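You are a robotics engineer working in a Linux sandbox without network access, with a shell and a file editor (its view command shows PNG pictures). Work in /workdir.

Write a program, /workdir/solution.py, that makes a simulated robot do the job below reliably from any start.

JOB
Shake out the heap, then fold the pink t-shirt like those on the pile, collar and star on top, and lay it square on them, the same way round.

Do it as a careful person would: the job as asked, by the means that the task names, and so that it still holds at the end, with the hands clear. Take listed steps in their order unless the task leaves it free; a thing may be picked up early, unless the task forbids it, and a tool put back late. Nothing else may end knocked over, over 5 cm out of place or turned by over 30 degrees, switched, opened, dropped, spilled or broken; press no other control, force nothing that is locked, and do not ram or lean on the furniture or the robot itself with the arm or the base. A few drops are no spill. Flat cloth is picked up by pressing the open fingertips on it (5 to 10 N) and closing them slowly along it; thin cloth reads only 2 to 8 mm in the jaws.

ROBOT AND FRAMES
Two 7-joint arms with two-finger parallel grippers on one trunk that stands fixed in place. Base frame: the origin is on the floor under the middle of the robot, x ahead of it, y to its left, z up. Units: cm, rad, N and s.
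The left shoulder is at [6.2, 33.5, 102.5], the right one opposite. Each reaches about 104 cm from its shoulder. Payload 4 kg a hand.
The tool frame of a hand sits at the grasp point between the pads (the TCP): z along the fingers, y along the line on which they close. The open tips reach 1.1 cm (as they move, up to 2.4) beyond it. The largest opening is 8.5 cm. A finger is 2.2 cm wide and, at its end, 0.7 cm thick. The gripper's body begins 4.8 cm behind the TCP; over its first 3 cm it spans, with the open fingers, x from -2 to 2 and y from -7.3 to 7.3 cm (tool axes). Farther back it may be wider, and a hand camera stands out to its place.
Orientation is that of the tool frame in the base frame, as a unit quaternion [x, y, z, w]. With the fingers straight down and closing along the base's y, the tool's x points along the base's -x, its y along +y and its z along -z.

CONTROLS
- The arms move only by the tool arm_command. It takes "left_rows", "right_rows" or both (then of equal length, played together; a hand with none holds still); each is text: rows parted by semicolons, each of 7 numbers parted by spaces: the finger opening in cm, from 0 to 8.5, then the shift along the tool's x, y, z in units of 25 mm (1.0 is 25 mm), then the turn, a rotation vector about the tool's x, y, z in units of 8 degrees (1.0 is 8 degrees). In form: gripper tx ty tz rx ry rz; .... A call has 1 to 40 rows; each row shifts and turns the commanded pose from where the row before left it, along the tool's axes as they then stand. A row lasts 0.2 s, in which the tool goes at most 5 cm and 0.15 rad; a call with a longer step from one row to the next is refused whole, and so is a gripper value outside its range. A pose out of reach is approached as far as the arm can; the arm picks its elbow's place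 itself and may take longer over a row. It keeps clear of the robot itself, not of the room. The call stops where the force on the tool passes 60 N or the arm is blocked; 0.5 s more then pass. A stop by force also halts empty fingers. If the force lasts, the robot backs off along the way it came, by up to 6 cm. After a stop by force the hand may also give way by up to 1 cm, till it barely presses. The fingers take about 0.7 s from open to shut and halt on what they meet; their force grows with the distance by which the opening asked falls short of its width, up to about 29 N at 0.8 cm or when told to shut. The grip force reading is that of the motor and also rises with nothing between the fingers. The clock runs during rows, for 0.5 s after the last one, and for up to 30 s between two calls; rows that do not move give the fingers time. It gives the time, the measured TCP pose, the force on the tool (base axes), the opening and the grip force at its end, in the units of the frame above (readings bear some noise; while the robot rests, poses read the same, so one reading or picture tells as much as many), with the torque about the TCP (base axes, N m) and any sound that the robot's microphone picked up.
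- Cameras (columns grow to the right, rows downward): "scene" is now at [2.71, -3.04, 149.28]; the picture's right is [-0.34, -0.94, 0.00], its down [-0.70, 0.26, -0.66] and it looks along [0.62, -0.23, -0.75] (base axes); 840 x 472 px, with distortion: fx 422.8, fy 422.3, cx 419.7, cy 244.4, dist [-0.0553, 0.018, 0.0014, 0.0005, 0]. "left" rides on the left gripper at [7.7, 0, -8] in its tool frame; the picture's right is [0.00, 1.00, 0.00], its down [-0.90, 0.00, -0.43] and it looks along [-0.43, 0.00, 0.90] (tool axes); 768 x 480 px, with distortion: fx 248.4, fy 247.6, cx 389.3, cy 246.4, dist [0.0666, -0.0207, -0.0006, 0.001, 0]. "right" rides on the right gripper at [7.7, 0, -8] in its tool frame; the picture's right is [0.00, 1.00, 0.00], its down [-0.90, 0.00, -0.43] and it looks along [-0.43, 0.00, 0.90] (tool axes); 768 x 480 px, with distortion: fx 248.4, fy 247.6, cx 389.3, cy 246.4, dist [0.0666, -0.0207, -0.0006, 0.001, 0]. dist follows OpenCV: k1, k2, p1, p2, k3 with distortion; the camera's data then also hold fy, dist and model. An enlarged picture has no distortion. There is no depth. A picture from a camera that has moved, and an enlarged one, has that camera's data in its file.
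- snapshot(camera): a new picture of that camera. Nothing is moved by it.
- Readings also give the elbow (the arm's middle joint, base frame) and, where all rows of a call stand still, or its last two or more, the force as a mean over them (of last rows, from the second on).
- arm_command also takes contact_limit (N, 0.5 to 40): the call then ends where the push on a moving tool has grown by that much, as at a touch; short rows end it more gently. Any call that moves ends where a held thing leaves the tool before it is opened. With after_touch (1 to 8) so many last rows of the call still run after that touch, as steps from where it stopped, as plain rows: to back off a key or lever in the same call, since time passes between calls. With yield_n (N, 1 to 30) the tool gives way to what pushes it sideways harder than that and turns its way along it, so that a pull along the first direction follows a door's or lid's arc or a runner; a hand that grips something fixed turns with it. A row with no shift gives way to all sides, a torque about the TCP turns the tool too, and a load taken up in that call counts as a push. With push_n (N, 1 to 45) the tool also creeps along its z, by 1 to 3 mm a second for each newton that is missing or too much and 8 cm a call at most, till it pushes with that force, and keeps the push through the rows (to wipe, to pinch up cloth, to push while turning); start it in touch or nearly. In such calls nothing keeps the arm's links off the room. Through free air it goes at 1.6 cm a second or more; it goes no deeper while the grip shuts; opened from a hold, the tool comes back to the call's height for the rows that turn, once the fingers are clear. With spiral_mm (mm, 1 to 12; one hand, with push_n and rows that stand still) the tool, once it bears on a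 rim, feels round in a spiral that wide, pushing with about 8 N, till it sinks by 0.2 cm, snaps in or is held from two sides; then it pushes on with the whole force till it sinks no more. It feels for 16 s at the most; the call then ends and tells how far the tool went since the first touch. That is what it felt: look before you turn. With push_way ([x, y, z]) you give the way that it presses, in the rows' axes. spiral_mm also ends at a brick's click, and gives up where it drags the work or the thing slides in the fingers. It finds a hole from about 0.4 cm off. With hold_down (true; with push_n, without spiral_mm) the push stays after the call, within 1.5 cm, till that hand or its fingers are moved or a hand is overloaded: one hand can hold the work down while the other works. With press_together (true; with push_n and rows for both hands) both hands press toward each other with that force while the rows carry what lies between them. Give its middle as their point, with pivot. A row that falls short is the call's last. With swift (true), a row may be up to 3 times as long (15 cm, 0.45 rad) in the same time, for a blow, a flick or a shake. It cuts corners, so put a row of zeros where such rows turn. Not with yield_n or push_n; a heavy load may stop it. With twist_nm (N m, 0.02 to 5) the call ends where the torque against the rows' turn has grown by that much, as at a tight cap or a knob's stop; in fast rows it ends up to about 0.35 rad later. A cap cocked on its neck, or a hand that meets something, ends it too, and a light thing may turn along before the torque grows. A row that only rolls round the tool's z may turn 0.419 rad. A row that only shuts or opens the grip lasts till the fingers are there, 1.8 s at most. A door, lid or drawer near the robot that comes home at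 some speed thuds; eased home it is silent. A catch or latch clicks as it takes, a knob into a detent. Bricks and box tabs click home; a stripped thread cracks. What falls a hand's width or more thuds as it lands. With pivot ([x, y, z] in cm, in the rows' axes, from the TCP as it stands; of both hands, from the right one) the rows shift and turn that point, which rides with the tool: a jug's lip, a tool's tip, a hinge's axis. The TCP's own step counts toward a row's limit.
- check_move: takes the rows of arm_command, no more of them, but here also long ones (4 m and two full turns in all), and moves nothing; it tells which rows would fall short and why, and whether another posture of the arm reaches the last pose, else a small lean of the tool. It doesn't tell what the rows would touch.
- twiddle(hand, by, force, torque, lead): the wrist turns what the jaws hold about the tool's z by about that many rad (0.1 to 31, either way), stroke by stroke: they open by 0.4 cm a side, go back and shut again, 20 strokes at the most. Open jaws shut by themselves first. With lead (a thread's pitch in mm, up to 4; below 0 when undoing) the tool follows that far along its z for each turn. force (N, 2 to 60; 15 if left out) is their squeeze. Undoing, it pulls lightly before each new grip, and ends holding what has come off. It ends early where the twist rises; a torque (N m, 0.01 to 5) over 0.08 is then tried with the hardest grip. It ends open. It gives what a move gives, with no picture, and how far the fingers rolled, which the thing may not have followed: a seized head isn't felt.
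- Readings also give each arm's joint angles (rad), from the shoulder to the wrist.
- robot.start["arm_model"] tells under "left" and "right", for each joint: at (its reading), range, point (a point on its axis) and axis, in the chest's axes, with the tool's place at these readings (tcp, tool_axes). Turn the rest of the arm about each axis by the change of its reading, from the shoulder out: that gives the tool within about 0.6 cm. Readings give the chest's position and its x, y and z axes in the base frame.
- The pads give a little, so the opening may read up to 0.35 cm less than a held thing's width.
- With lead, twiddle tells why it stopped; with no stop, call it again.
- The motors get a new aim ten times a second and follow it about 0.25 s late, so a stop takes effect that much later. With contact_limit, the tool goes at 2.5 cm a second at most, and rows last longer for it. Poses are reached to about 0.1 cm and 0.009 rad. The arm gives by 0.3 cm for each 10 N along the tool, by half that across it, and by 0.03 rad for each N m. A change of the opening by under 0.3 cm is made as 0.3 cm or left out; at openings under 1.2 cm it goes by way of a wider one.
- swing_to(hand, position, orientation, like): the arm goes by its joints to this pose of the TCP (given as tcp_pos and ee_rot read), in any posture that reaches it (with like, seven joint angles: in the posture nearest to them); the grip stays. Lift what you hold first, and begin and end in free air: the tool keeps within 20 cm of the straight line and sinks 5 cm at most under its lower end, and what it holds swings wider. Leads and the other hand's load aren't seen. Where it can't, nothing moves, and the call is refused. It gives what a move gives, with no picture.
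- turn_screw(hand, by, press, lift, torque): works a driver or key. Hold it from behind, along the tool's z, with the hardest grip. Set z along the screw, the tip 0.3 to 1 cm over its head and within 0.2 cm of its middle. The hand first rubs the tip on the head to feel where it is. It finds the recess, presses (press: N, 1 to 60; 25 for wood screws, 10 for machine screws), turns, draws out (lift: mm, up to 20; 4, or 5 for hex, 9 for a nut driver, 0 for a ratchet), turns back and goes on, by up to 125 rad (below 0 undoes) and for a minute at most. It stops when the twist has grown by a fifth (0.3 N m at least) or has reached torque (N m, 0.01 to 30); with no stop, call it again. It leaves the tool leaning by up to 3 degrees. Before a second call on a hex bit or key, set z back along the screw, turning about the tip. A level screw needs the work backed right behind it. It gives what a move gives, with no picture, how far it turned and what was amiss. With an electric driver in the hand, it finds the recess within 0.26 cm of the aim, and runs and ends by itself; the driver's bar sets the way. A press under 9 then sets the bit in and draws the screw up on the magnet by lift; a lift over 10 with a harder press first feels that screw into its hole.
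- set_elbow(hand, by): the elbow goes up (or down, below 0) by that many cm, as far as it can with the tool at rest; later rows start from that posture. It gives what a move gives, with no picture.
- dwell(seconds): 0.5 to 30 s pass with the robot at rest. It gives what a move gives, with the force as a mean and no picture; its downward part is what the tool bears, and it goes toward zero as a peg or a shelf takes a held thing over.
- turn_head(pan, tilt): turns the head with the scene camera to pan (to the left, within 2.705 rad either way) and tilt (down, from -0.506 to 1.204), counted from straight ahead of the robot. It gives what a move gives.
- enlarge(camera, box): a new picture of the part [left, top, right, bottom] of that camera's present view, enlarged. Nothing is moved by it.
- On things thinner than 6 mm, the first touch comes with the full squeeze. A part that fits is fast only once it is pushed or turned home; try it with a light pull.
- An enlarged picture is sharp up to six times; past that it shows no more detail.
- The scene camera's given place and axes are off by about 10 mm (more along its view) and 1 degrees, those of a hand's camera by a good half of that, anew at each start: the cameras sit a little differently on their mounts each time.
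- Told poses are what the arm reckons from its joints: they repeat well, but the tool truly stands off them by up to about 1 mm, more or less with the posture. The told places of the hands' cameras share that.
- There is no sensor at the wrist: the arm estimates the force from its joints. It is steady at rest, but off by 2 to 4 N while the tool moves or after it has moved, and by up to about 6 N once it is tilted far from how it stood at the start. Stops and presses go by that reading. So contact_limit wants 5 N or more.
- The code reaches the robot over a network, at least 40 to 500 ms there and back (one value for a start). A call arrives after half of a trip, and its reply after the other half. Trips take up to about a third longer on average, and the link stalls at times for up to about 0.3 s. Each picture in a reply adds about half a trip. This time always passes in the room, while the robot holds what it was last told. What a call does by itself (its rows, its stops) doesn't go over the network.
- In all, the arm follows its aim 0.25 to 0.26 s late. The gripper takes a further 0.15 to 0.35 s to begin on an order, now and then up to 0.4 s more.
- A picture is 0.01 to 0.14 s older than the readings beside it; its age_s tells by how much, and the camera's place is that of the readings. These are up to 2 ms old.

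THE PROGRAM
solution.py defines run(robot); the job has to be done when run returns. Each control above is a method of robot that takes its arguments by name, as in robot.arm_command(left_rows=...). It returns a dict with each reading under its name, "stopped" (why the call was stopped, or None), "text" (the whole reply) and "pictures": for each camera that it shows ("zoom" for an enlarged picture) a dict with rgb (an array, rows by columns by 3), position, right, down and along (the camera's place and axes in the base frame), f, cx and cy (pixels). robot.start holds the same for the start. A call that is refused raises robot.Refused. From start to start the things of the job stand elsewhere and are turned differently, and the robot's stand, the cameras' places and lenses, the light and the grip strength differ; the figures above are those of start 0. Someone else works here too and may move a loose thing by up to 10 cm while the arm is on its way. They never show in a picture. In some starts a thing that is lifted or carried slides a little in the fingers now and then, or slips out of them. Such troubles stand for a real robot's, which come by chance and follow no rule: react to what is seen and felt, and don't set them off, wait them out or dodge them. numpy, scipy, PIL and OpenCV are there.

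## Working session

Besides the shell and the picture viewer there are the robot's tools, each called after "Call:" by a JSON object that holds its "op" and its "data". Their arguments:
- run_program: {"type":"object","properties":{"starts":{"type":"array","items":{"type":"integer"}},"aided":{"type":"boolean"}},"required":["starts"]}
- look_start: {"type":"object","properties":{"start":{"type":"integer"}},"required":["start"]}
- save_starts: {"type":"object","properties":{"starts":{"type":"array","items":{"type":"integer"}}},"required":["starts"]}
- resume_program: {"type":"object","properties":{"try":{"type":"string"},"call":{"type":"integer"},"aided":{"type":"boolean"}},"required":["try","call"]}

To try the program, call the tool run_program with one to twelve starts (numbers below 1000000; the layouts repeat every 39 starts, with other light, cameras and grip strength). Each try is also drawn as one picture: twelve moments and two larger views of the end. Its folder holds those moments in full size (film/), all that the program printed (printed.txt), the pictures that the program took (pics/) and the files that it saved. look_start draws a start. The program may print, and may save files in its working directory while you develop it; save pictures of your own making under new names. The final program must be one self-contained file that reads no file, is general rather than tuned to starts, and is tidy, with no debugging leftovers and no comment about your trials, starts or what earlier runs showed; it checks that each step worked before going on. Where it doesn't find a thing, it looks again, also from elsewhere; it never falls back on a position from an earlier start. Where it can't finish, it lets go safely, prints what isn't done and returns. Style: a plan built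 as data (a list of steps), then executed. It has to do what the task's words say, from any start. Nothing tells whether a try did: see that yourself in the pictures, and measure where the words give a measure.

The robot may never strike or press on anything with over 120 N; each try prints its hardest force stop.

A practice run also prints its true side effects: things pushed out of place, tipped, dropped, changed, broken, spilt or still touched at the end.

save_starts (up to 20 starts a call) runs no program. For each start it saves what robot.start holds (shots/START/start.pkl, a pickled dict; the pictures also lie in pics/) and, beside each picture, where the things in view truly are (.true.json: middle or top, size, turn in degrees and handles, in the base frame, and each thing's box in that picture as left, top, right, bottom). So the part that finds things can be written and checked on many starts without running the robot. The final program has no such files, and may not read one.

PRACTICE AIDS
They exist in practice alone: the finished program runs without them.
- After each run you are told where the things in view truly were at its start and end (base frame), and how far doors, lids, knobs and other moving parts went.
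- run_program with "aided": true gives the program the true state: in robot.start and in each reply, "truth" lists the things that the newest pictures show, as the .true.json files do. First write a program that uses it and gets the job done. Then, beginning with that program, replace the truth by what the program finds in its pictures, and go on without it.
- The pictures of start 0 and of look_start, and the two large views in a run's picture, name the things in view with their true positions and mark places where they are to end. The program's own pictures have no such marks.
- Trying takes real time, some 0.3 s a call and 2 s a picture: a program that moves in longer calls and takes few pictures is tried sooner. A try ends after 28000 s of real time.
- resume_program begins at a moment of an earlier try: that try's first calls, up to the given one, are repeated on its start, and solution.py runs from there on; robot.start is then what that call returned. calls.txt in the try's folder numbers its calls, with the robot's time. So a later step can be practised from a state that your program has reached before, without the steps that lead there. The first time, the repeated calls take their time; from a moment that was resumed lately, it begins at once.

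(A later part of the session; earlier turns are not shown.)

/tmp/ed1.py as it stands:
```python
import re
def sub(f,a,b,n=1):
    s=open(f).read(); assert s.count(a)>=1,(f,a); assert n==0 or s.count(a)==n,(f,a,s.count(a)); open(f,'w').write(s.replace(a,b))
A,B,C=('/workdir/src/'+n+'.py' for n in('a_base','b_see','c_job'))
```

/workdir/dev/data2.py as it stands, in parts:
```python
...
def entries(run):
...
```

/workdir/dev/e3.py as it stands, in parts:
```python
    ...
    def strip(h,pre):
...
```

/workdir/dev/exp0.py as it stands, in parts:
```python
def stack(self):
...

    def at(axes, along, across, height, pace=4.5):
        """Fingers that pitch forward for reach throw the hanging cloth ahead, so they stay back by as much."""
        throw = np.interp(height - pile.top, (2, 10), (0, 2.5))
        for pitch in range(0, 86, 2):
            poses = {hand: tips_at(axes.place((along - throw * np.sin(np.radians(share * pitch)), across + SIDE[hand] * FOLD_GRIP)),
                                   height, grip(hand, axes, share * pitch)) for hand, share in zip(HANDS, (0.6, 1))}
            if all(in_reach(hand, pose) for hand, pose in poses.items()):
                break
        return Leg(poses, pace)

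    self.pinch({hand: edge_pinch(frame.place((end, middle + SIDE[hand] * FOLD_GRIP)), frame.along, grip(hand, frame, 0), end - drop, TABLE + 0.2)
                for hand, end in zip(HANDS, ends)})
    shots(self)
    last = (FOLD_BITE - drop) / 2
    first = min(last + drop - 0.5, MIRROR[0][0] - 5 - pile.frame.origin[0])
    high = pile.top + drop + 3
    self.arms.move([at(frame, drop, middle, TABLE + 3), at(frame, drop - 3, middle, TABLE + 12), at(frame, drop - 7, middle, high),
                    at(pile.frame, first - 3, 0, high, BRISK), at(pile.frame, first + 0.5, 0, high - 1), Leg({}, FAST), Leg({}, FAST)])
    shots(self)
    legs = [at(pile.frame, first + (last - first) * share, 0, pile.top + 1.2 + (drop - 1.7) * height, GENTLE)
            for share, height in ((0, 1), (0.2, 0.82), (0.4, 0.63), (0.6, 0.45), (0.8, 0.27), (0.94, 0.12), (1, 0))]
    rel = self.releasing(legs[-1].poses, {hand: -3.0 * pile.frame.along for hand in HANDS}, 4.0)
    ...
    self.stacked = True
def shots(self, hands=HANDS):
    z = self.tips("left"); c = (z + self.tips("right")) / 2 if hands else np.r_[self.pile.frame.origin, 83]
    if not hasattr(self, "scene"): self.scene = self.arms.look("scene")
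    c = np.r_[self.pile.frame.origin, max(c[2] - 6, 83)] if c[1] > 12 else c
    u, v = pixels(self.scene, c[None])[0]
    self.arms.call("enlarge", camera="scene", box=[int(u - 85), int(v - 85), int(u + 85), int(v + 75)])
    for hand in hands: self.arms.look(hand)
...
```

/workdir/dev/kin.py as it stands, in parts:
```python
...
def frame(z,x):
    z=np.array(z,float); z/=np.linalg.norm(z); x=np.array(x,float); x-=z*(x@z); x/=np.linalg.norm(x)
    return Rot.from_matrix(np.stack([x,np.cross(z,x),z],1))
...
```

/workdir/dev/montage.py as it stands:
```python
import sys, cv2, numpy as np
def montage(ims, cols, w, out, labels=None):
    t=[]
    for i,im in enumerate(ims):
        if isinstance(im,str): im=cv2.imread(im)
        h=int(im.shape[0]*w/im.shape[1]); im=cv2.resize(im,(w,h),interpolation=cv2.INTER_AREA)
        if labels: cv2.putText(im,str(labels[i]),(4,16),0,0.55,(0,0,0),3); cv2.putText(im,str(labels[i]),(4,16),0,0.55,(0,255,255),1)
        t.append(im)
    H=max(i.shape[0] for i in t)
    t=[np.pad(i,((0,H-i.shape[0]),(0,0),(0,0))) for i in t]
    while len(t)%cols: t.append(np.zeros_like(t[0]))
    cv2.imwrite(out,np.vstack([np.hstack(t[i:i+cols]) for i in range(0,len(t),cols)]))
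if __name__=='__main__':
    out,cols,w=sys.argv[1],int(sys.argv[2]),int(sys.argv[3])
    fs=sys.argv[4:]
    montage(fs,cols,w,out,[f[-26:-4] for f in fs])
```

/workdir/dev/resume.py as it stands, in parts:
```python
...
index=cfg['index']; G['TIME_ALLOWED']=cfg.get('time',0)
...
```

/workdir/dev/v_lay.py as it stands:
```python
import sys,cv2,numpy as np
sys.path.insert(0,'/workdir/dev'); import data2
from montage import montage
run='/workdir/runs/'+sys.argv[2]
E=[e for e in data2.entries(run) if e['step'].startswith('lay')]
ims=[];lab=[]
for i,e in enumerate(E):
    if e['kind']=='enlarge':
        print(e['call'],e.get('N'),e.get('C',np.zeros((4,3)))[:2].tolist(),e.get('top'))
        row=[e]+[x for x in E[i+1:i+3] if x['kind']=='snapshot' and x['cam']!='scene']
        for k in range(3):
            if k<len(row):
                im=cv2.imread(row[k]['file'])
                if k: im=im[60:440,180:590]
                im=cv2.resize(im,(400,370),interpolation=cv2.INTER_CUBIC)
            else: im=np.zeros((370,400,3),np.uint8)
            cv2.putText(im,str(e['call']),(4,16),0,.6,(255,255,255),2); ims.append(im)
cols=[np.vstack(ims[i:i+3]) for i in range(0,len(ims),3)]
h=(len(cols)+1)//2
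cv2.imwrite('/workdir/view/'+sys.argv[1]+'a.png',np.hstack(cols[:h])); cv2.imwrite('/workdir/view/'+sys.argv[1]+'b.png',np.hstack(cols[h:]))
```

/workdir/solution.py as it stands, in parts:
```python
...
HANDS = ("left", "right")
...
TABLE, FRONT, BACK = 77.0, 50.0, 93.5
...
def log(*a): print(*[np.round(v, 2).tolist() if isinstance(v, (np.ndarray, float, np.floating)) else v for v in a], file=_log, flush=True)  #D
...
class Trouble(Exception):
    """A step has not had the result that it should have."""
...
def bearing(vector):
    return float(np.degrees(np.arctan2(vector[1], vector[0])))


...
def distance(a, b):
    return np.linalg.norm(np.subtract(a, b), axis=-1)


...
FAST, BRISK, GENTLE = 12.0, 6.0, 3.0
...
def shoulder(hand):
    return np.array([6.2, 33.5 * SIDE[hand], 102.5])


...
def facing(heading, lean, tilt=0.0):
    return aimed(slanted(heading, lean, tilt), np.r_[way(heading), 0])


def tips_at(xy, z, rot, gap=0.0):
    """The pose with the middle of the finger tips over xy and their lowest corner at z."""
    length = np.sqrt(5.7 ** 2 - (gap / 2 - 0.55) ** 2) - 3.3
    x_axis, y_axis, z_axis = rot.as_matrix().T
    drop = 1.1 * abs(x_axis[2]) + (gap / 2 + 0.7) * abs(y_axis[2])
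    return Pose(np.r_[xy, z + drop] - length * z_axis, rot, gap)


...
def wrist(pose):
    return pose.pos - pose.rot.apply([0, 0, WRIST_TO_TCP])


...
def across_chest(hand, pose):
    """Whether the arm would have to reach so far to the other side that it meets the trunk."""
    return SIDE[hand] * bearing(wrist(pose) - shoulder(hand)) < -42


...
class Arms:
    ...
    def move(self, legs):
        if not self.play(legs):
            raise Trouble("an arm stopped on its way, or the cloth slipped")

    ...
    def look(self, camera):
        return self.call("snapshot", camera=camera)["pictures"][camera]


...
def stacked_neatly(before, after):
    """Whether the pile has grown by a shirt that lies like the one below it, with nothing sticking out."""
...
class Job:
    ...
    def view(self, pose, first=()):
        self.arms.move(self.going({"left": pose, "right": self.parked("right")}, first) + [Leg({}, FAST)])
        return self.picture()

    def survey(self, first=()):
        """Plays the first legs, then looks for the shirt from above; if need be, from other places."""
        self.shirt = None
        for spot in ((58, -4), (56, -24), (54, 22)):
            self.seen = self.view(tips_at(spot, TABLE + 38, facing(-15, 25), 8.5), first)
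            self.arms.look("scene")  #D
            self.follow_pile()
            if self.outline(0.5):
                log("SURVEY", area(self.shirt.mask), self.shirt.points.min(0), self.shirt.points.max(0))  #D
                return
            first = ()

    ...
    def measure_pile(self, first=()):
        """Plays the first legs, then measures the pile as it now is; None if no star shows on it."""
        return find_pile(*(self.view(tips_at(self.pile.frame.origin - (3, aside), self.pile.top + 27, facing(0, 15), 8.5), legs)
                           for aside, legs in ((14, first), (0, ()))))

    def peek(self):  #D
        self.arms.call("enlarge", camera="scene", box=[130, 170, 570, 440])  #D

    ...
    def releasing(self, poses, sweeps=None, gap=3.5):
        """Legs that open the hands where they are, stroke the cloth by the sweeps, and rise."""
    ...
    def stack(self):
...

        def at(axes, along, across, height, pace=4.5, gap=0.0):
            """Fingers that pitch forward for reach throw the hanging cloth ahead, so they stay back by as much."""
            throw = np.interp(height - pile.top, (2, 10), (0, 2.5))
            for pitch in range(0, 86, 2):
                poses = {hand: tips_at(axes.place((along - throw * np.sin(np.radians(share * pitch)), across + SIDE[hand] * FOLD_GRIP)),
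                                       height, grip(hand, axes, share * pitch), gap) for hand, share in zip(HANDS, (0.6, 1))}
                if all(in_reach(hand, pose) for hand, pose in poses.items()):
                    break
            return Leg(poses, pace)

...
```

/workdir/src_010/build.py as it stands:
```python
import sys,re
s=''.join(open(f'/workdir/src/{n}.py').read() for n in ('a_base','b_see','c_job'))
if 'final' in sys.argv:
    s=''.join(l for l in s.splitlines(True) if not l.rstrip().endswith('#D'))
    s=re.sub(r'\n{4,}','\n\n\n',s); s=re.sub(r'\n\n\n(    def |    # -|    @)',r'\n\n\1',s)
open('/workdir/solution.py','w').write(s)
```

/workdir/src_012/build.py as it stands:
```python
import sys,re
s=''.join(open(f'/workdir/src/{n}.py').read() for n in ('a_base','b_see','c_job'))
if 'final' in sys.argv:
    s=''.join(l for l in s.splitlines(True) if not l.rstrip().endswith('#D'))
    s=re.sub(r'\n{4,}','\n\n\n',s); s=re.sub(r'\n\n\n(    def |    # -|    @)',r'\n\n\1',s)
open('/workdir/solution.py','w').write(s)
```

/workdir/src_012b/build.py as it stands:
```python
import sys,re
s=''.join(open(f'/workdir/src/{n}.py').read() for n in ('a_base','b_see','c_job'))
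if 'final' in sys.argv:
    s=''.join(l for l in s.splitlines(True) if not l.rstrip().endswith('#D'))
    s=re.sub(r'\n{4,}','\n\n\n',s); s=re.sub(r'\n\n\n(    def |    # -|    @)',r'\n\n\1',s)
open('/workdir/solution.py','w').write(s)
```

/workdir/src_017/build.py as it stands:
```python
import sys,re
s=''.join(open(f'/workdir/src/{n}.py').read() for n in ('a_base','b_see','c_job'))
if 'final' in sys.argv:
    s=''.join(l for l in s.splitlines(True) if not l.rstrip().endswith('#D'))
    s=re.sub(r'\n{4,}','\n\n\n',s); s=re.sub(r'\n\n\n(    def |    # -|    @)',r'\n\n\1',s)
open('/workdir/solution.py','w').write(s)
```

```bash
cd /workdir; grep -v "^  T\|^  P" runs/019_start68/log.txt | cut -c1-230; python dev/lay.py 019;  python - <<'E'
import cv2,glob,numpy as np,sys
sys.path.insert(0,'dev'); import data2
E=data2.entries('runs/019_start68')
Z=[e for e in E if e['kind']=='enlarge']
Lf=[e for e in E if e['cam']=='left' and e['call']>Z[0]['call']][:2]
ims=[cv2.resize(cv2.imread(x['file'])[60:420,200:620],None,fx=1.3,fy=1.3,interpolation=cv2.INTER_CUBIC) for x in Lf]
z=cv2.imread(Z[1]['file']); h=ims[0].shape[0]; z=z[:z.shape[0]*2//3,:z.shape[1]//2]; z=cv2.resize(z,(z.shape[1]*h//z.shape[0],h))
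a=np.hstack(ims+[z]); b=np.hstack([cv2.resize(cv2.imread(e['file']),(a.shape[1]//3,350)) for e in Z[-3:]])
cv2.imwrite('view/pl.png',np.vstack([a[:,:b.shape[1]],b]))
E
```

```text
mount [-0.34, -0.16, -0.65, 0.35, -0.52, -0.21] 909 751
mount [0.3, -0.34, 0.07, -0.54, -0.24, 0.24] 431 301
pile [66.03, 31.72] -0.64 21.8 18.4 80.46 star [-2.42, 0.03] 40.12
FLAT? 0.53 neck 0.72 off [-1.45, 0.02] -0.4 long 43.18 top 0.46 sleeves -18.47 19.55 narrowest 31.6
flat 62 True
#1 t=251.3 n=2 real=2  l:[57.55, -3.89, 116.37] g8.52 F[1.0, 0.0, 1.1] q[1.325, -0.323] r:[49.73, -45.15, 111.3] g8.52 F[-0.6, -0.4, -1.1] q[1.197, 0.744]
SURVEY 377.75 [48.5, -12.75] [70.25, 5.75]
STEP lay it on the pile 251.3
#4 t=254.3 n=3 real=3  l:[62.86, 17.62, 108.79] g8.52 F[0.3, -1.8, 0.2] q[1.29, -0.157] r:[49.72, -45.11, 111.33] g8.52 F[0.0, -1.5, -2.0] q[1.197, 0.744]
#6 t=256.9 n=3 real=3  l:[62.86, 31.75, 108.76] g8.52 F[0.9, -2.6, -1.0] q[1.253, 0.141] r:[49.73, -45.1, 111.32] g8.52 F[-0.2, -0.5, -2.1] q[1.197, 0.744]
pile [66.1, 31.82] -0.52 21.6 18.3 80.41 star [-2.67, 0.08] 40.12
PINCH {'left': ([66.0, 2.4], [-0.0, -0.37, -0.93], 90), 'right': ([65.9, -9.6], [0.0, 0.54, -0.84], -90)}
#8 t=262.9 n=18 real=42  l:[66.41, 3.14, 80.42] g0.75 F[3.3, -2.3, 7.9] q[1.131, -1.384] r:[66.12, -10.83, 80.25] g0.75 F[2.8, 0.0, 5.6] q[1.07, -1.133]
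#9 t=267.1 n=17 real=51  l:[75.68, 38.55, 103.48] g0.72 F[0.1, -2.7, 0.9] q[1.445, -0.96] r:[74.49, 24.43, 103.19] g0.72 F[-0.9, -1.3, -2.5] q[0.798, -1.794]
#12 t=276.8 n=32 real=92  l:[62.97, 17.8, 108.74] g8.52 F[1.5, -1.6, -1.0] q[1.293, -0.145] r:[49.63, -45.17, 111.32] g8.49 F[-2.2, -0.4, -1.3] q[1.183, 0.595]
#14 t=278.8 n=3 real=2  l:[62.98, 31.86, 108.71] g8.52 F[2.0, 0.2, 0.8] q[1.257, 0.15] r:[49.65, -45.15, 111.33] g8.49 F[0.3, -0.9, -1.0] q[1.185, 0.593]
pile [66.04, 31.44] -2.76 22.1 18.2 84.02 star [-1.95, -0.12] 38.06
NEAT? rise 3.61 edges 0.87 size 0.5 -0.1 sticks 0.5 star [0.66, -0.5] centre [-0.06, -0.38] turn -2.24
true verdict True
STACKED False
TROUBLE the shirt does not lie neatly on the pile
#18 t=282.0 n=5 real=2  l:[57.57, -3.91, 116.39] g8.52 F[2.7, -0.6, 0.3] q[1.339, -0.323] r:[49.62, -45.18, 111.32] g8.49 F[0.8, -0.6, -0.8] q[1.185, 0.593]
PILE MOVED
#21 t=284.4 n=3 real=2  l:[62.91, 17.87, 108.73] g8.52 F[0.8, -0.1, 1.8] q[1.293, -0.152] r:[49.67, -45.15, 111.34] g8.49 F[-1.5, -1.2, -2.1] q[1.185, 0.592]
#23 t=286.3 n=3 real=2  l:[62.97, 31.79, 108.66] g8.52 F[1.9, -0.2, 1.3] q[1.255, 0.14] r:[49.66, -45.14, 111.32] g8.49 F[-0.5, -0.5, -0.7] q[1.185, 0.593]
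pile [66.03, 31.44] -2.71 22.1 18.2 84.04 star [-1.95, -0.1] 38.06
#25 t=291.8 n=6 real=8  l:[56.33, -17.6, 115.45] g8.52 F[2.0, -1.2, -1.2] q[1.791, -0.548] r:[49.68, -45.16, 111.34] g8.49 F[-0.7, -0.1, -1.2] q[1.185, 0.593]
   MISSED 6.4 {'left': [55.6, -23.9, 116.4], 'right': [49.7, -45.1, 111.3]} ['left hand out of reach, approached as far as the arm can: row 5 (row 5: joint 4 at its end (1 is at the shoulder); short by 6.3 cm and 0.035 rad)']
TROUBLE an arm stopped on its way, or the cloth slipped
#27 t=295.1 n=3 real=4  l:[57.56, -3.91, 116.37] g8.52 F[1.9, -2.8, -0.1] q[1.332, -0.363] r:[49.72, -45.15, 111.32] g8.49 F[-1.4, -2.6, -1.7] q[1.187, 0.595]
PILE MOVED
#30 t=298.0 n=3 real=3  l:[62.79, 17.73, 108.67] g8.52 F[1.3, -1.6, 2.1] q[1.283, -0.201] r:[49.66, -45.12, 111.33] g8.49 F[-1.2, -1.7, -1.8] q[1.185, 0.597]
#32 t=299.8 n=3 real=2  l:[62.77, 31.8, 108.7] g8.52 F[0.7, -1.0, -0.7] q[1.241, 0.086] r:[49.63, -45.18, 111.3] g8.49 F[-0.2, 0.2, -0.7] q[1.187, 0.599]
pile [66.07, 31.48] -2.66 22.1 18.4 83.8 star [-1.9, -0.09] 38.62
#34 t=304.5 n=6 real=6  l:[56.36, -17.44, 115.49] g8.52 F[2.1, -0.2, -1.1] q[1.799, -0.552] r:[49.61, -45.19, 111.32] g8.49 F[0.6, -1.0, -1.6] q[1.187, 0.6]
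   MISSED 6.56 {'left': [55.6, -23.9, 116.4], 'right': [49.7, -45.1, 111.3]} ['left hand out of reach, approached as far as the arm can: row 5 (row 5: joint 4 at its end (1 is at the shoulder); short by 6.6 cm and 0.035 rad)']
TROUBLE an arm stopped on its way, or the cloth slipped
#36 t=307.6 n=3 real=4  l:[57.56, -3.92, 116.35] g8.52 F[2.2, -0.7, -0.7] q[1.332, -0.363] r:[49.65, -45.13, 111.42] g8.49 F[-1.6, -2.9, -1.8] q[1.189, 0.595]
PILE MOVED
#39 t=309.8 n=3 real=2  l:[62.8, 17.9, 108.61] g8.52 F[1.2, -1.2, 0.4] q[1.283, -0.194] r:[49.65, -45.09, 111.41] g8.49 F[-0.5, -0.6, -0.4] q[1.189, 0.595]
#41 t=311.5 n=3 real=2  l:[62.76, 31.88, 108.64] g8.52 F[1.4, -1.5, 0.7] q[1.246, 0.11] r:[49.68, -45.05, 111.36] g8.49 F[-0.3, -0.8, -0.8] q[1.187, 0.593]
pile [66.12, 31.51] -2.75 22.0 18.2 84.15 star [-1.98, -0.26] 37.31
#43 t=316.7 n=6 real=7  l:[56.34, -17.55, 115.42] g8.52 F[1.6, -0.7, 0.2] q[1.798, -0.557] r:[49.68, -45.1, 111.37] g8.49 F[-0.2, -0.7, -1.8] q[1.187, 0.593]
   MISSED 6.46 {'left': [55.6, -23.9, 116.4], 'right': [49.7, -45.1, 111.3]} ['left hand out of reach, approached as far as the arm can: row 5 (row 5: joint 4 at its end (1 is at the shoulder); short by 6.5 cm and 0.035 rad)']
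TROUBLE an arm stopped on its way, or the cloth slipped
TROUBLE back to spreading from lay it on the pile
#46 t=322.0 n=5 real=6  l:[49.87, 35.28, 111.19] g8.52 F[0.6, -1.1, 1.3] q[1.155, 0.641] r:[49.61, -45.16, 111.33] g8.49 F[-0.9, 0.0, -1.5] q[1.18, 0.602]Traceback (most recent call last):
  File "/workdir/dev/lay.py", line 8, in <module>
    B=[l for l in L[:idx[0]] if l.startswith('BUNDLE')][-1]
      ~~~~~~~~~~~~~~~~~~~~~~~~~~~~~~~~~~~~~~~~~~~~~~~~~^^^^
IndexError: list index out of range
```

View /workdir/view/pl.png

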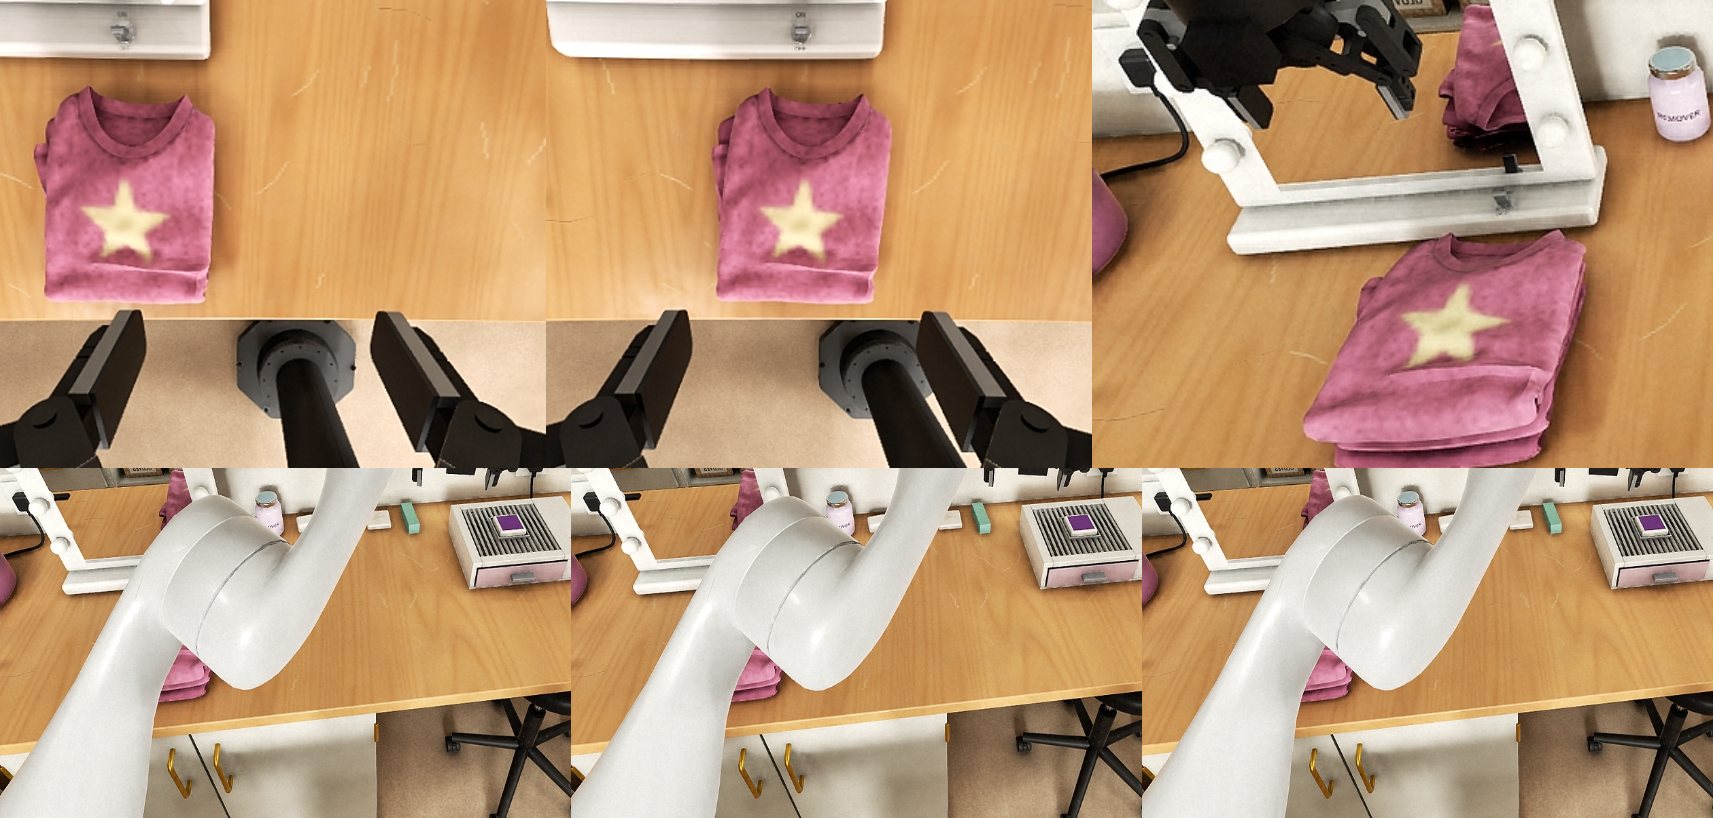

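```bash
cd /workdir; python - <<'E'
import sys; sys.path.insert(0,'/workdir')
from solution import *
for spot,h in (((58,-4),-15),((56,-24),-15),((54,-12),-40),((52,-12),-35),((54,22),-15),((54,22),0)):
    p=tips_at(spot,TABLE+38,facing(h,25),8.5); print(spot,h,distance(wrist(p),shoulder('left')).round(1),across_chest('left',p),bearing(wrist(p)-shoulder('left')))
exec(open('/tmp/ed1.py').read())
sub(C,'''        for spot in ((58, -4), (56, -24), (54, 22)):
            self.seen = self.view(tips_at(spot, TABLE + 38, facing(-15, 25), 8.5), first)''','''        for spot, heading in (((58, -4), -15), ((56, -12), -40), ((54, 22), 0)):
            self.seen = self.view(tips_at(spot, TABLE + 38, facing(heading, 25), 8.5), first)''')
p=tips_at((56,-12),TABLE+38,facing(-40,25),8.5); print(distance(wrist(p),shoulder('left')).round(1),bearing(wrist(p)-shoulder('left')))
s=open('/workdir/dev/exp0.py').read()
a=s.index('    shots(self)\n    legs = [at(pile'); b=s.index('def shots')
s=s[:a].replace("    shots(self)\n","").replace("pace=4.5):","pace=4.5, gap=0.0):").replace("share * pitch)) for hand, share","share * pitch), gap) for hand, share")+'''    self.arms.look("right"); self.peek()
    legs = [at(pile.frame, first + (last - first) * share, 0, pile.top + 1.2 + (drop - 1.7) * height, GENTLE)
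            for share, height in ((0, 1), (0.2, 0.82), (0.4, 0.63), (0.6, 0.45), (0.8, 0.27), (0.94, 0.12), (1, 0))]
    op = [at(pile.frame, last - (gap - 0.7) / 2, 0, pile.top + 1.2, gap=gap) for gap in (1.6, 2.4, 3.2, 4.0)]
    rel = self.releasing(op[-1].poses, {hand: -1.5 * pile.frame.along for hand in HANDS}, 4.0)
    for part in (legs, op + rel[:5], rel[5:6], rel[6:7]):
        self.arms.move(part); shots(self)
    after = self.measure_pile(rel[7:])
    shots(self, ())
    log(after is not None and stacked_neatly(pile, after))
    raise Trouble("forced")
'''+s[b:]
open('/workdir/dev/exp2.py','w').write(s)
E
echo '{"68":{"run":"017_start68","index":8,"time":325,"exp":"exp2.py"}}' > dev/resume.json; python src/build.py; sed -n 16,45p dev/exp2.py
```

```text
(58, -4) -15 66.5 False -41.28114105621041
(56, -24) -15 77.6 True -55.78053325271864
(54, -12) -40 67.2 True -44.51275736310379
(52, -12) -35 66.3 True -47.39095022703745
(54, 22) -15 55.1 False -12.967988432013332
(54, 22) 0 55.4 False -18.554748574244975
68.4 -43.022999551779826

    def at(axes, along, across, height, pace=4.5, gap=0.0):
        """Fingers that pitch forward for reach throw the hanging cloth ahead, so they stay back by as much."""
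        throw = np.interp(height - pile.top, (2, 10), (0, 2.5))
        for pitch in range(0, 86, 2):
            poses = {hand: tips_at(axes.place((along - throw * np.sin(np.radians(share * pitch)), across + SIDE[hand] * FOLD_GRIP)),
                                   height, grip(hand, axes, share * pitch), gap) for hand, share in zip(HANDS, (0.6, 1))}
            if all(in_reach(hand, pose) for hand, pose in poses.items()):
                break
        return Leg(poses, pace)

    self.pinch({hand: edge_pinch(frame.place((end, middle + SIDE[hand] * FOLD_GRIP)), frame.along, grip(hand, frame, 0), end - drop, TABLE + 0.2)
                for hand, end in zip(HANDS, ends)})
    last = (FOLD_BITE - drop) / 2
    first = min(last + drop - 0.5, MIRROR[0][0] - 5 - pile.frame.origin[0])
    high = pile.top + drop + 3
    self.arms.move([at(frame, drop, middle, TABLE + 3), at(frame, drop - 3, middle, TABLE + 12), at(frame, drop - 7, middle, high),
                    at(pile.frame, first - 3, 0, high, BRISK), at(pile.frame, first + 0.5, 0, high - 1), Leg({}, FAST), Leg({}, FAST)])
    self.arms.look("right"); self.peek()
    legs = [at(pile.frame, first + (last - first) * share, 0, pile.top + 1.2 + (drop - 1.7) * height, GENTLE)
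            for share, height in ((0, 1), (0.2, 0.82), (0.4, 0.63), (0.6, 0.45), (0.8, 0.27), (0.94, 0.12), (1, 0))]
    op = [at(pile.frame, last - (gap - 0.7) / 2, 0, pile.top + 1.2, gap=gap) for gap in (1.6, 2.4, 3.2, 4.0)]
    rel = self.releasing(op[-1].poses, {hand: -1.5 * pile.frame.along for hand in HANDS}, 4.0)
    for part in (legs, op + rel[:5], rel[5:6], rel[6:7]):
        self.arms.move(part); shots(self)
    after = self.measure_pile(rel[7:])
    shots(self, ())
    log(after is not None and stacked_neatly(pile, after))
    raise Trouble("forced")
def shots(self, hands=HANDS):
```

Call:
{"op": "resume_program", "data": {"try": "017_start68", "call": 102, "aided": true}}

```text
start 68: the program ran to its end; ended at 340 s after 72 calls; force stops 0; side effects: none; picture: runs/020_start68/film.png
truly, at the start (base frame, cm): pink t-shirt middle [62.9, -27.6, 79.8], its own corners (two of the hem, then the upper outer ends) [[65.1, -33.7, 77.2], [70.5, -26.3, 77.2], [71.0, -22.3, 77.1], [58.8, -35.9, 77.1]], the middle of its top edge [58.9, -18.2, 77.2], 20% lying open; green towel middle [66.1, -65.9, 79.7], its own corners [[68.4, -59.2, 77.3], [55.0, -66.3, 77.3], [56.1, -64.7, 81.3], [81.4, -66.7, 80.4]], 23% lying open; dust extractor switch middle [73.1, -54.0, 79.9], turned to -18.0 degrees (shut -18.0, open 18.0)
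truly, at the end (base frame, cm): pink t-shirt middle [61.8, -12.1, 78.7], its own corners (two of the hem, then the upper outer ends) [[62.0, 4.4, 77.2], [54.7, 3.6, 77.2], [62.6, -3.7, 77.4], [64.5, -20.7, 78.5]], the middle of its top edge [68.3, -15.2, 77.6], 29% lying open; folded pink t-shirt middle [66.6, 31.7, 80.1], turned -90.0 degrees; folded pink t-shirt middle [66.5, 31.9, 78.0], turned -93.0 degrees; dust extractor switch middle [73.1, -54.0, 79.9], turned to -18.0 degrees (shut -18.0, open 18.0); make-up mirror middle [88.2, 40.5, 99.5], turned -90.0 degrees; green towel middle [66.1, -65.9, 79.7], its own corners [[68.4, -59.2, 77.3], [55.0, -66.3, 77.3], [56.1, -64.7, 81.3], [81.4, -66.7, 80.4]], 23% lying open; worn gel swatch middle [84.2, -40.5, 84.7], turned -90.0 degrees
truly, parts that move: dust extractor switch turns from -18 (shut) to 18 (open) degrees: -18 at the start, -18 to -18 on the way, -18 at the end; make-up mirror switch turns from -18 (shut) to 18 (open) degrees: -18 at the start, -18 to -18 on the way, -18 at the end; dust extractor drawer slides from 0 (shut) to 160 (open) mm: -0 at the start, -0 to -0 on the way, -0 at the end; nail cupboard right door turns from 0 (shut) to 100 (open) degrees: 0 at the start, 0 to 0 on the way, 0 at the end; nail cupboard left door turns from 0 (shut) to 100 (open) degrees: 0 at the start, 0 to 0 on the way, 0 at the end
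Setback: forced
Not done: spread it face down; turn the right corner in; turn the left corner in; fold the right side in; fold the left side in; fold the hem to the collar; lay it on the pile; take the hands away
```

```bash
cd /workdir; grep -v "^  T\|^  P" runs/020_start68/log.txt | tail -32 | cut -c1-200; python dev/v_lay.py l 020_start68; python - <<'E'
import cv2,numpy as np
a,b=cv2.imread('/workdir/view/la.png'),cv2.imread('/workdir/view/lb.png'); im=np.hstack([a,b])[:,400:2400]; cv2.imwrite('/workdir/view/l.png',im)
E
```

```text
#29 t=286.3 n=8 real=9  l:[62.96, 17.86, 108.62] g8.52 F[2.0, -1.0, 1.9] q[1.295, -0.148] r:[49.6, -45.19, 111.33] g8.52 F[-0.8, -0.8, -1.5] q[1.185, 0.59]
#31 t=288.9 n=3 real=3  l:[62.99, 31.78, 108.66] g8.52 F[1.8, -2.0, -0.1] q[1.26, 0.143] r:[49.59, -45.18, 111.34] g8.52 F[-0.3, 0.0, -1.2] q[1.185, 0.59]
pile [65.72, 31.42] -3.08 21.7 18.2 84.21 star [-1.39, -0.12] 35.06
NEAT? rise 3.83 edges 0.95 size 0.1 -0.1 sticks 0.54 star [0.9, -0.54] centre [-0.39, -0.4] turn -2.63
True
TROUBLE forced
#35 t=292.8 n=5 real=3  l:[57.7, -3.85, 116.45] g8.52 F[1.2, -1.3, -0.7] q[1.333, -0.323] r:[49.61, -45.17, 111.31] g8.52 F[0.4, -0.6, -0.6] q[1.185, 0.59]
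PILE MOVED
#38 t=294.9 n=3 real=2  l:[63.03, 17.96, 108.67] g8.52 F[3.0, 0.4, 1.6] q[1.288, -0.154] r:[49.62, -45.15, 111.33] g8.52 F[-1.6, -1.7, -1.4] q[1.185, 0.59]
#40 t=296.8 n=3 real=3  l:[63.03, 31.85, 108.66] g8.52 F[2.0, -1.0, 0.4] q[1.255, 0.14] r:[49.63, -45.15, 111.33] g8.52 F[0.2, 0.3, -2.1] q[1.185, 0.59]
pile [65.71, 31.46] -3.11 21.7 18.3 84.32 star [-1.39, -0.2] 34.81
#42 t=299.3 n=5 real=3  l:[55.7, -11.66, 116.41] g8.52 F[1.9, -4.5, 0.8] q[1.36, 0.024] r:[49.63, -45.11, 111.33] g8.52 F[-1.0, -0.5, -0.8] q[1.185, 0.588]
#45 t=302.7 n=4 real=4  l:[53.75, 21.88, 116.41] g8.52 F[1.9, -1.3, -0.9] q[1.148, -0.274] r:[49.6, -45.16, 111.34] g8.52 F[0.5, -0.4, -1.2] q[1.185, 0.59]
TROUBLE back to spreading from lay it on the pile
STEP spread it face down 302.7
#49 t=306.3 n=4 real=4  l:[57.64, -3.89, 116.36] g8.52 F[1.9, -1.5, -0.8] q[1.33, -0.351] r:[49.6, -45.15, 111.32] g8.52 F[-0.9, 0.7, -1.6] q[1.185, 0.59]
PILE MOVED
#52 t=308.5 n=3 real=3  l:[63.03, 17.95, 108.69] g8.52 F[2.2, -1.0, -1.7] q[1.292, -0.164] r:[49.6, -45.11, 111.33] g8.52 F[-0.8, -1.6, -2.4] q[1.185, 0.592]
#54 t=310.4 n=3 real=2  l:[63.0, 31.77, 108.71] g8.52 F[1.9, -0.2, 1.0] q[1.251, 0.115] r:[49.62, -45.16, 111.31] g8.52 F[0.1, -1.2, -0.7] q[1.185, 0.592]
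pile [65.74, 31.42] -3.06 21.7 18.2 84.3 star [-1.43, -0.13] 35.0
#56 t=312.9 n=5 real=3  l:[55.69, -11.75, 116.41] g8.52 F[1.4, -1.3, -0.8] q[1.351, 0.012] r:[49.6, -45.16, 111.3] g8.52 F[-0.6, -2.1, -2.1] q[1.185, 0.592]
#59 t=316.4 n=4 real=4  l:[53.68, 21.86, 116.42] g8.52 F[1.6, 0.2, 0.2] q[1.157, -0.283] r:[49.59, -45.14, 111.32] g8.52 F[0.0, -1.6, -1.3] q[1.185, 0.592]
#62 t=319.4 n=3 real=3  l:[63.01, 17.76, 108.71] g8.52 F[1.2, -0.6, -0.5] q[1.288, -0.162] r:[49.57, -45.18, 111.35] g8.52 F[-0.8, -0.1, -1.6] q[1.187, 0.593]
#64 t=321.4 n=3 real=2  l:[62.99, 31.8, 108.69] g8.52 F[2.3, -1.2, 1.8] q[1.248, 0.12] r:[49.59, -45.17, 111.37] g8.52 F[-0.8, -1.7, -1.6] q[1.187, 0.593]
pile [65.75, 31.43] -3.26 21.8 18.3 84.41 star [-1.42, -0.2] 34.5
PINCH {'left': ([63.1, 31.8], [0.0, 0.0, -1.0], 0)}
#66 t=325.7 n=12 real=53  l:[63.61, 32.03, 84.34] g0.63 F[1.1, 2.7, 13.9] q[1.033, 0.19] r:[49.54, -45.21, 111.38] g8.52 F[-0.1, -0.4, -1.5] q[1.187, 0.593]
#67 t=330.0 n=13 real=63  l:[60.65, -7.37, 129.58] g0.48 F[1.7, -2.5, -0.6] q[1.288, -0.197] r:[45.58, -51.13, 111.38] g8.52 F[-0.3, -0.4, -0.9] q[1.23, 0.817]
HANG 35.5 False
#69 t=337.2 n=24 real=69  l:[57.74, -4.01, 116.36] g8.52 F[2.3, -0.4, -1.2] q[1.33, -0.319] r:[49.61, -45.25, 111.42] g8.52 F[1.0, -1.4, -1.4] q[1.19, 0.611]
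SURVEY 401.56 [50.0, -24.0] [74.75, 5.0]
#72 t=340.2 n=4 real=3  l:[49.78, 35.06, 111.28] g8.52 F[-1.4, -1.0, 1.1] q[1.148, 0.634] r:[49.56, -45.22, 111.37] g8.52 F[-1.0, -0.8, -0.4] q[1.19, 0.611]
11 [77.6 30.9 81.5] [[75.9, 35.1, 84.9], [74.9, 30.3, 84.9]] 103.6
14 [76.6 30.3 81.3] [[73.5, 36.2, 81.8], [73.4, 29.0, 81.9]] 85.2
18 [76.6 30.3 81.3] [[73.5, 36.2, 81.8], [73.4, 29.0, 81.8]] 85.2
22 [76.5 30.  81.3] [[73.1, 36.1, 81.9], [72.6, 28.7, 81.9]] 85.0
26 [76.5 30.  81.3] [[73.1, 36.1, 81.9], [72.6, 28.7, 81.9]] 85.1
33 [76.5 30.  81.3] [[73.1, 36.1, 81.9], [72.6, 28.7, 81.9]] 85.1
34 [76.5 30.  81.3] [[73.1, 36.1, 81.9], [72.6, 28.7, 81.9]] 85.1
48 [76.5 30.  81.3] [[73.1, 36.1, 81.9], [72.6, 28.7, 81.9]] 85.1
```

View /workdir/view/l.png

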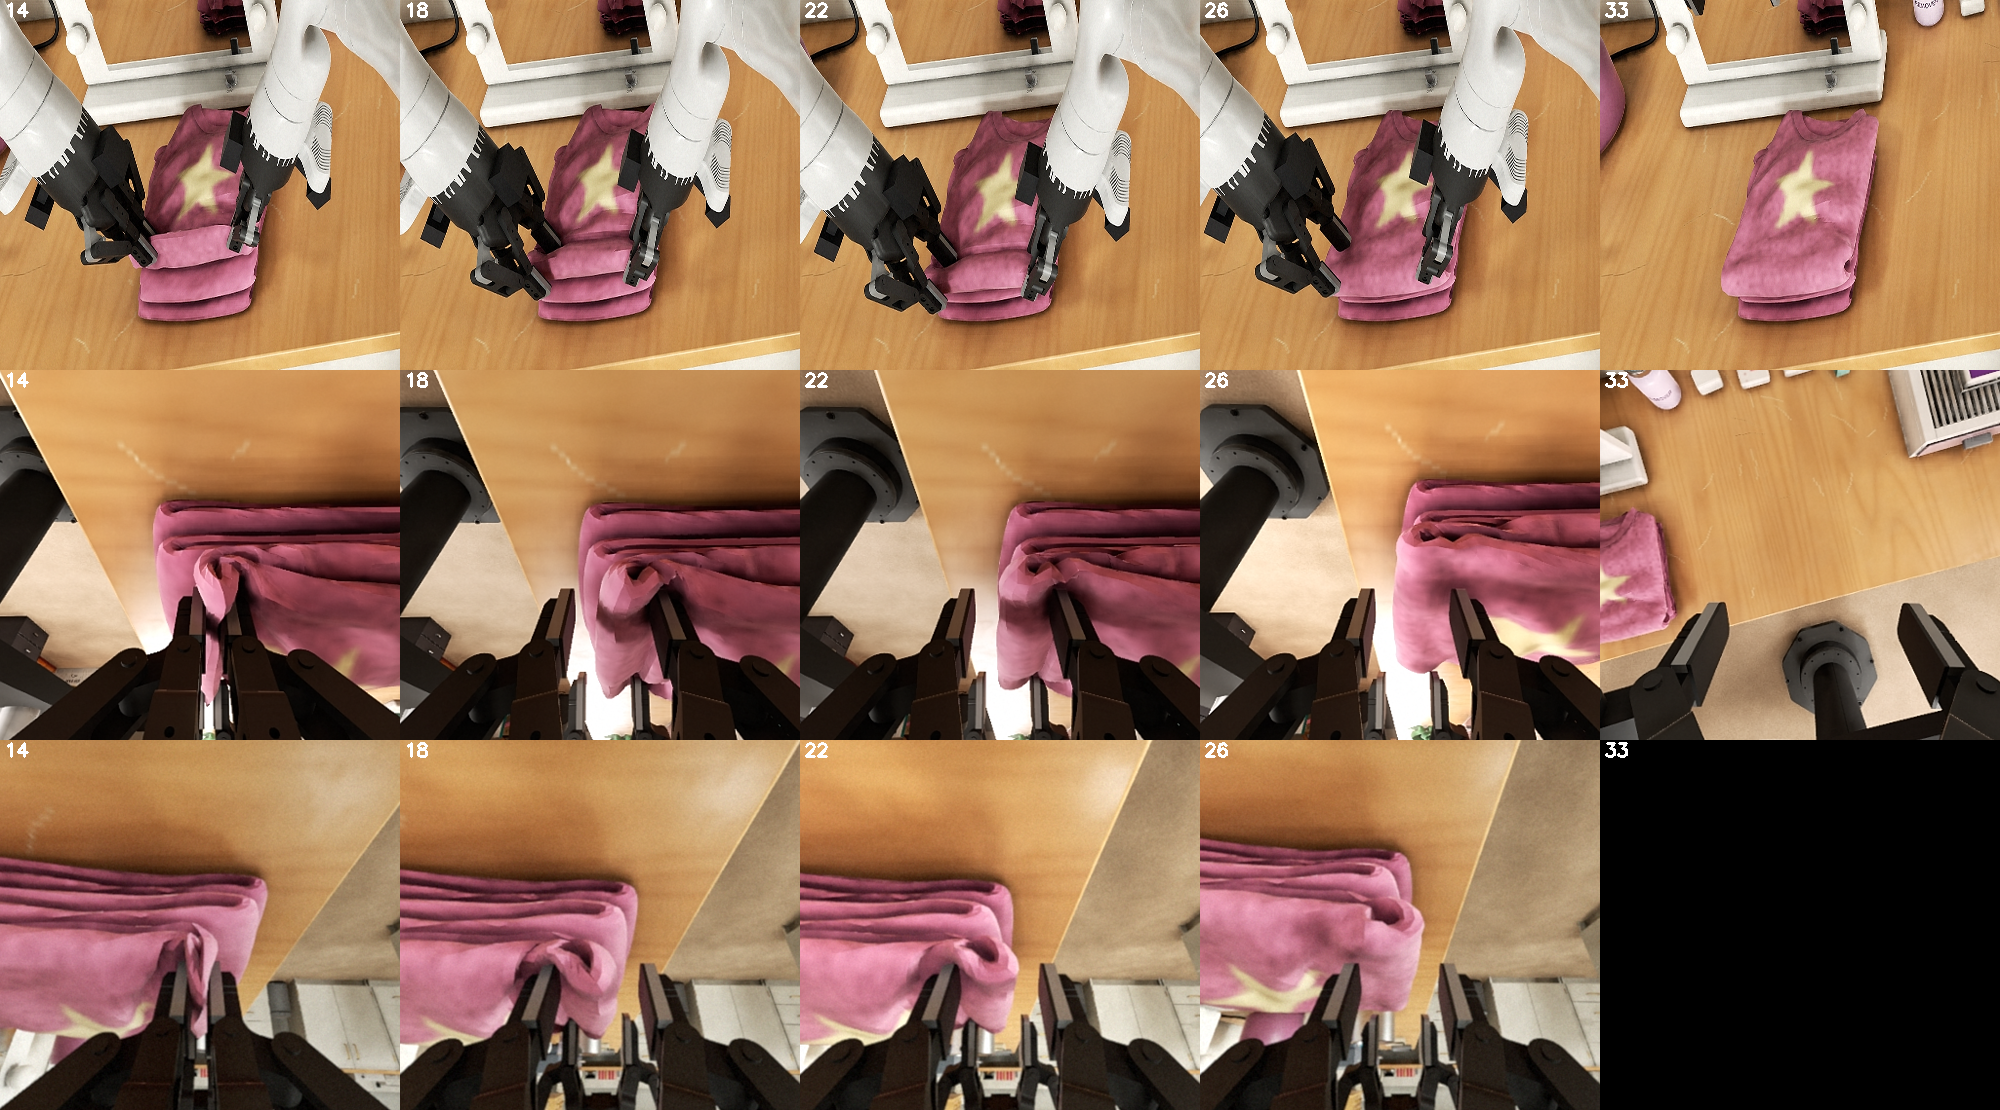

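```bash
cd /workdir; python - <<'E'
s=open('/workdir/dev/exp2.py').read()
a=s.index('    self.arms.look("right"); self.peek()'); b=s.index('def shots')
s=s[:a]+'''    self.arms.look("right"); self.peek()
    last -= 0.4; H = 2.4
    legs = [at(pile.frame, first + (last - first) * share, 0, pile.top + H + (drop - 0.5 - H) * height, GENTLE)
            for share, height in ((0, 1), (0.2, 0.82), (0.4, 0.63), (0.6, 0.45), (0.8, 0.27), (0.94, 0.12), (1, 0))]
    op = [at(pile.frame, last - (gap - 0.7) / 2, 0, pile.top + H - 0.15 * gap, gap=gap) for gap in (1.6, 2.4, 3.2, 4.0)]
    rel = self.releasing(op[-1].poses, {hand: -2.0 * pile.frame.along for hand in HANDS}, 4.0)
    for part in (legs, op + rel[:5], rel[5:6]):
        self.arms.move(part); shots(self)
    after = self.measure_pile(rel[6:])
    shots(self, ())
    log(after is not None and stacked_neatly(pile, after))
    self.stacked = True
'''+s[b:]
open('/workdir/dev/exp3.py','w').write(s)
E
echo '{"68":{"run":"017_start68","index":8,"stop":9,"exp":"exp3.py"}}' > dev/resume.json
cat > dev/v_l2.py <<'E'
import sys,cv2,numpy as np
sys.path.insert(0,'/workdir/dev'); import data2
rows=[]
for r in sys.argv[1:]:
    E=data2.entries('/workdir/runs/'+r)
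    Z=[i for i,e in enumerate(E) if e['kind']=='enlarge' and e['step'].startswith('lay')][1:]
    ims=[]
    for i in Z[:4]:
        print(r,E[i]['call'],E[i].get('N'),E[i]['C'][:2].tolist(),E[i]['top'])
        im=cv2.imread(E[i]['file']); h,w=im.shape[:2]; a=cv2.resize(im[h//5:,w//6:w*5//6],(330,370))
        n=[e for e in E[i+1:i+3] if e['cam']=='right']
        b=cv2.resize(cv2.imread(n[0]['file'])[140:400,230:500],(330,320),interpolation=cv2.INTER_CUBIC) if n else np.zeros((320,330,3),np.uint8)
        ims.append(np.vstack([a,b]))
    L=[e for e in E[:Z[min(3,len(Z)-1)]] if e['cam']=='left'][-1]
    ims.append(cv2.resize(cv2.imread(L['file'])[100:330,290:490],(600,690),interpolation=cv2.INTER_CUBIC))
    rows.append(np.hstack(ims))
    print([l.strip() for l in open('/workdir/runs/'+r+'/log.txt') if l.startswith(('NEAT','pile'))][-2:])
w=max(r.shape[1] for r in rows)
cv2.imwrite('/workdir/view/l.png',np.vstack([np.pad(r,((0,0),(0,w-r.shape[1]),(0,0))) for r in rows]))
E
```

```text
(no output)
```

Call:
{"op": "resume_program", "data": {"try": "017_start68", "call": 102, "aided": true}}

```text
start 68: the program ran to its end; ended at 287 s after 29 calls; force stops 0; side effects: none; picture: runs/021_start68/film.png
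truly, at the start (base frame, cm): pink t-shirt middle [62.9, -27.6, 79.8], its own corners (two of the hem, then the upper outer ends) [[65.1, -33.7, 77.2], [70.5, -26.3, 77.2], [71.0, -22.3, 77.1], [58.8, -35.9, 77.1]], the middle of its top edge [58.9, -18.2, 77.2], 20% lying open; green towel middle [66.1, -65.9, 79.7], its own corners [[68.4, -59.2, 77.3], [55.0, -66.3, 77.3], [56.1, -64.7, 81.3], [81.4, -66.7, 80.4]], 23% lying open; dust extractor switch middle [73.1, -54.0, 79.9], turned to -18.0 degrees (shut -18.0, open 18.0)
truly, at the end (base frame, cm): pink t-shirt middle [64.3, 31.3, 82.5], its own corners (two of the hem, then the upper outer ends) [[71.8, 34.9, 82.1], [72.1, 29.5, 82.1], [72.2, 29.8, 83.1], [64.8, 31.7, 81.6]], the middle of its top edge [75.3, 30.6, 81.4], 29% lying open; folded pink t-shirt middle [66.6, 31.7, 80.1], turned -90.0 degrees; make-up mirror middle [88.2, 40.5, 99.5], turned -90.0 degrees; folded pink t-shirt middle [66.5, 31.9, 78.0], turned -93.0 degrees; make-up mirror switch middle [84.2, 31.5, 81.1], turned to -18.0 degrees (shut -18.0, open 18.0); dust extractor switch middle [73.1, -54.0, 79.9], turned to -18.0 degrees (shut -18.0, open 18.0); green towel middle [66.1, -65.9, 79.7], its own corners [[68.4, -59.2, 77.3], [55.0, -66.3, 77.3], [56.1, -64.7, 81.3], [81.4, -66.7, 80.4]], 23% lying open; worn gel swatch middle [84.2, -40.5, 84.7], turned -90.0 degrees
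truly, parts that move: dust extractor switch turns from -18 (shut) to 18 (open) degrees: -18 at the start, -18 to -18 on the way, -18 at the end; make-up mirror switch turns from -18 (shut) to 18 (open) degrees: -18 at the start, -18 to -18 on the way, -18 at the end; dust extractor drawer slides from 0 (shut) to 160 (open) mm: -0 at the start, -0 to -0 on the way, -0 at the end; nail cupboard right door turns from 0 (shut) to 100 (open) degrees: 0 at the start, 0 to 0 on the way, 0 at the end; nail cupboard left door turns from 0 (shut) to 100 (open) degrees: 0 at the start, 0 to 0 on the way, 0 at the end
```

```bash
cd /workdir; python dev/v_l2.py 021_start68
```

```text
021_start68 14 [76.1 31.  81.6] [[71.8, 34.8, 82.2], [72.3, 29.6, 82.0]] 85.5
021_start68 18 [76.  31.  81.6] [[71.8, 34.9, 82.2], [72.2, 29.6, 82.0]] 84.7
021_start68 22 [75.3 30.7 81.4] [[71.8, 34.9, 82.2], [72.1, 29.5, 82.2]] 84.4
021_start68 29 [75.3 30.6 81.4] [[71.8, 34.9, 82.1], [72.1, 29.5, 82.1]] 84.4
['pile [65.23, 31.12] -3.35 22.1 18.8 83.9 star [-1.33, 0.21] 37.44', 'NEAT? rise 3.53 edges 1.58 size 0.5 0.5 sticks 0.28 star [0.49, -0.51] centre [-0.88, -0.71] turn -2.82']
```

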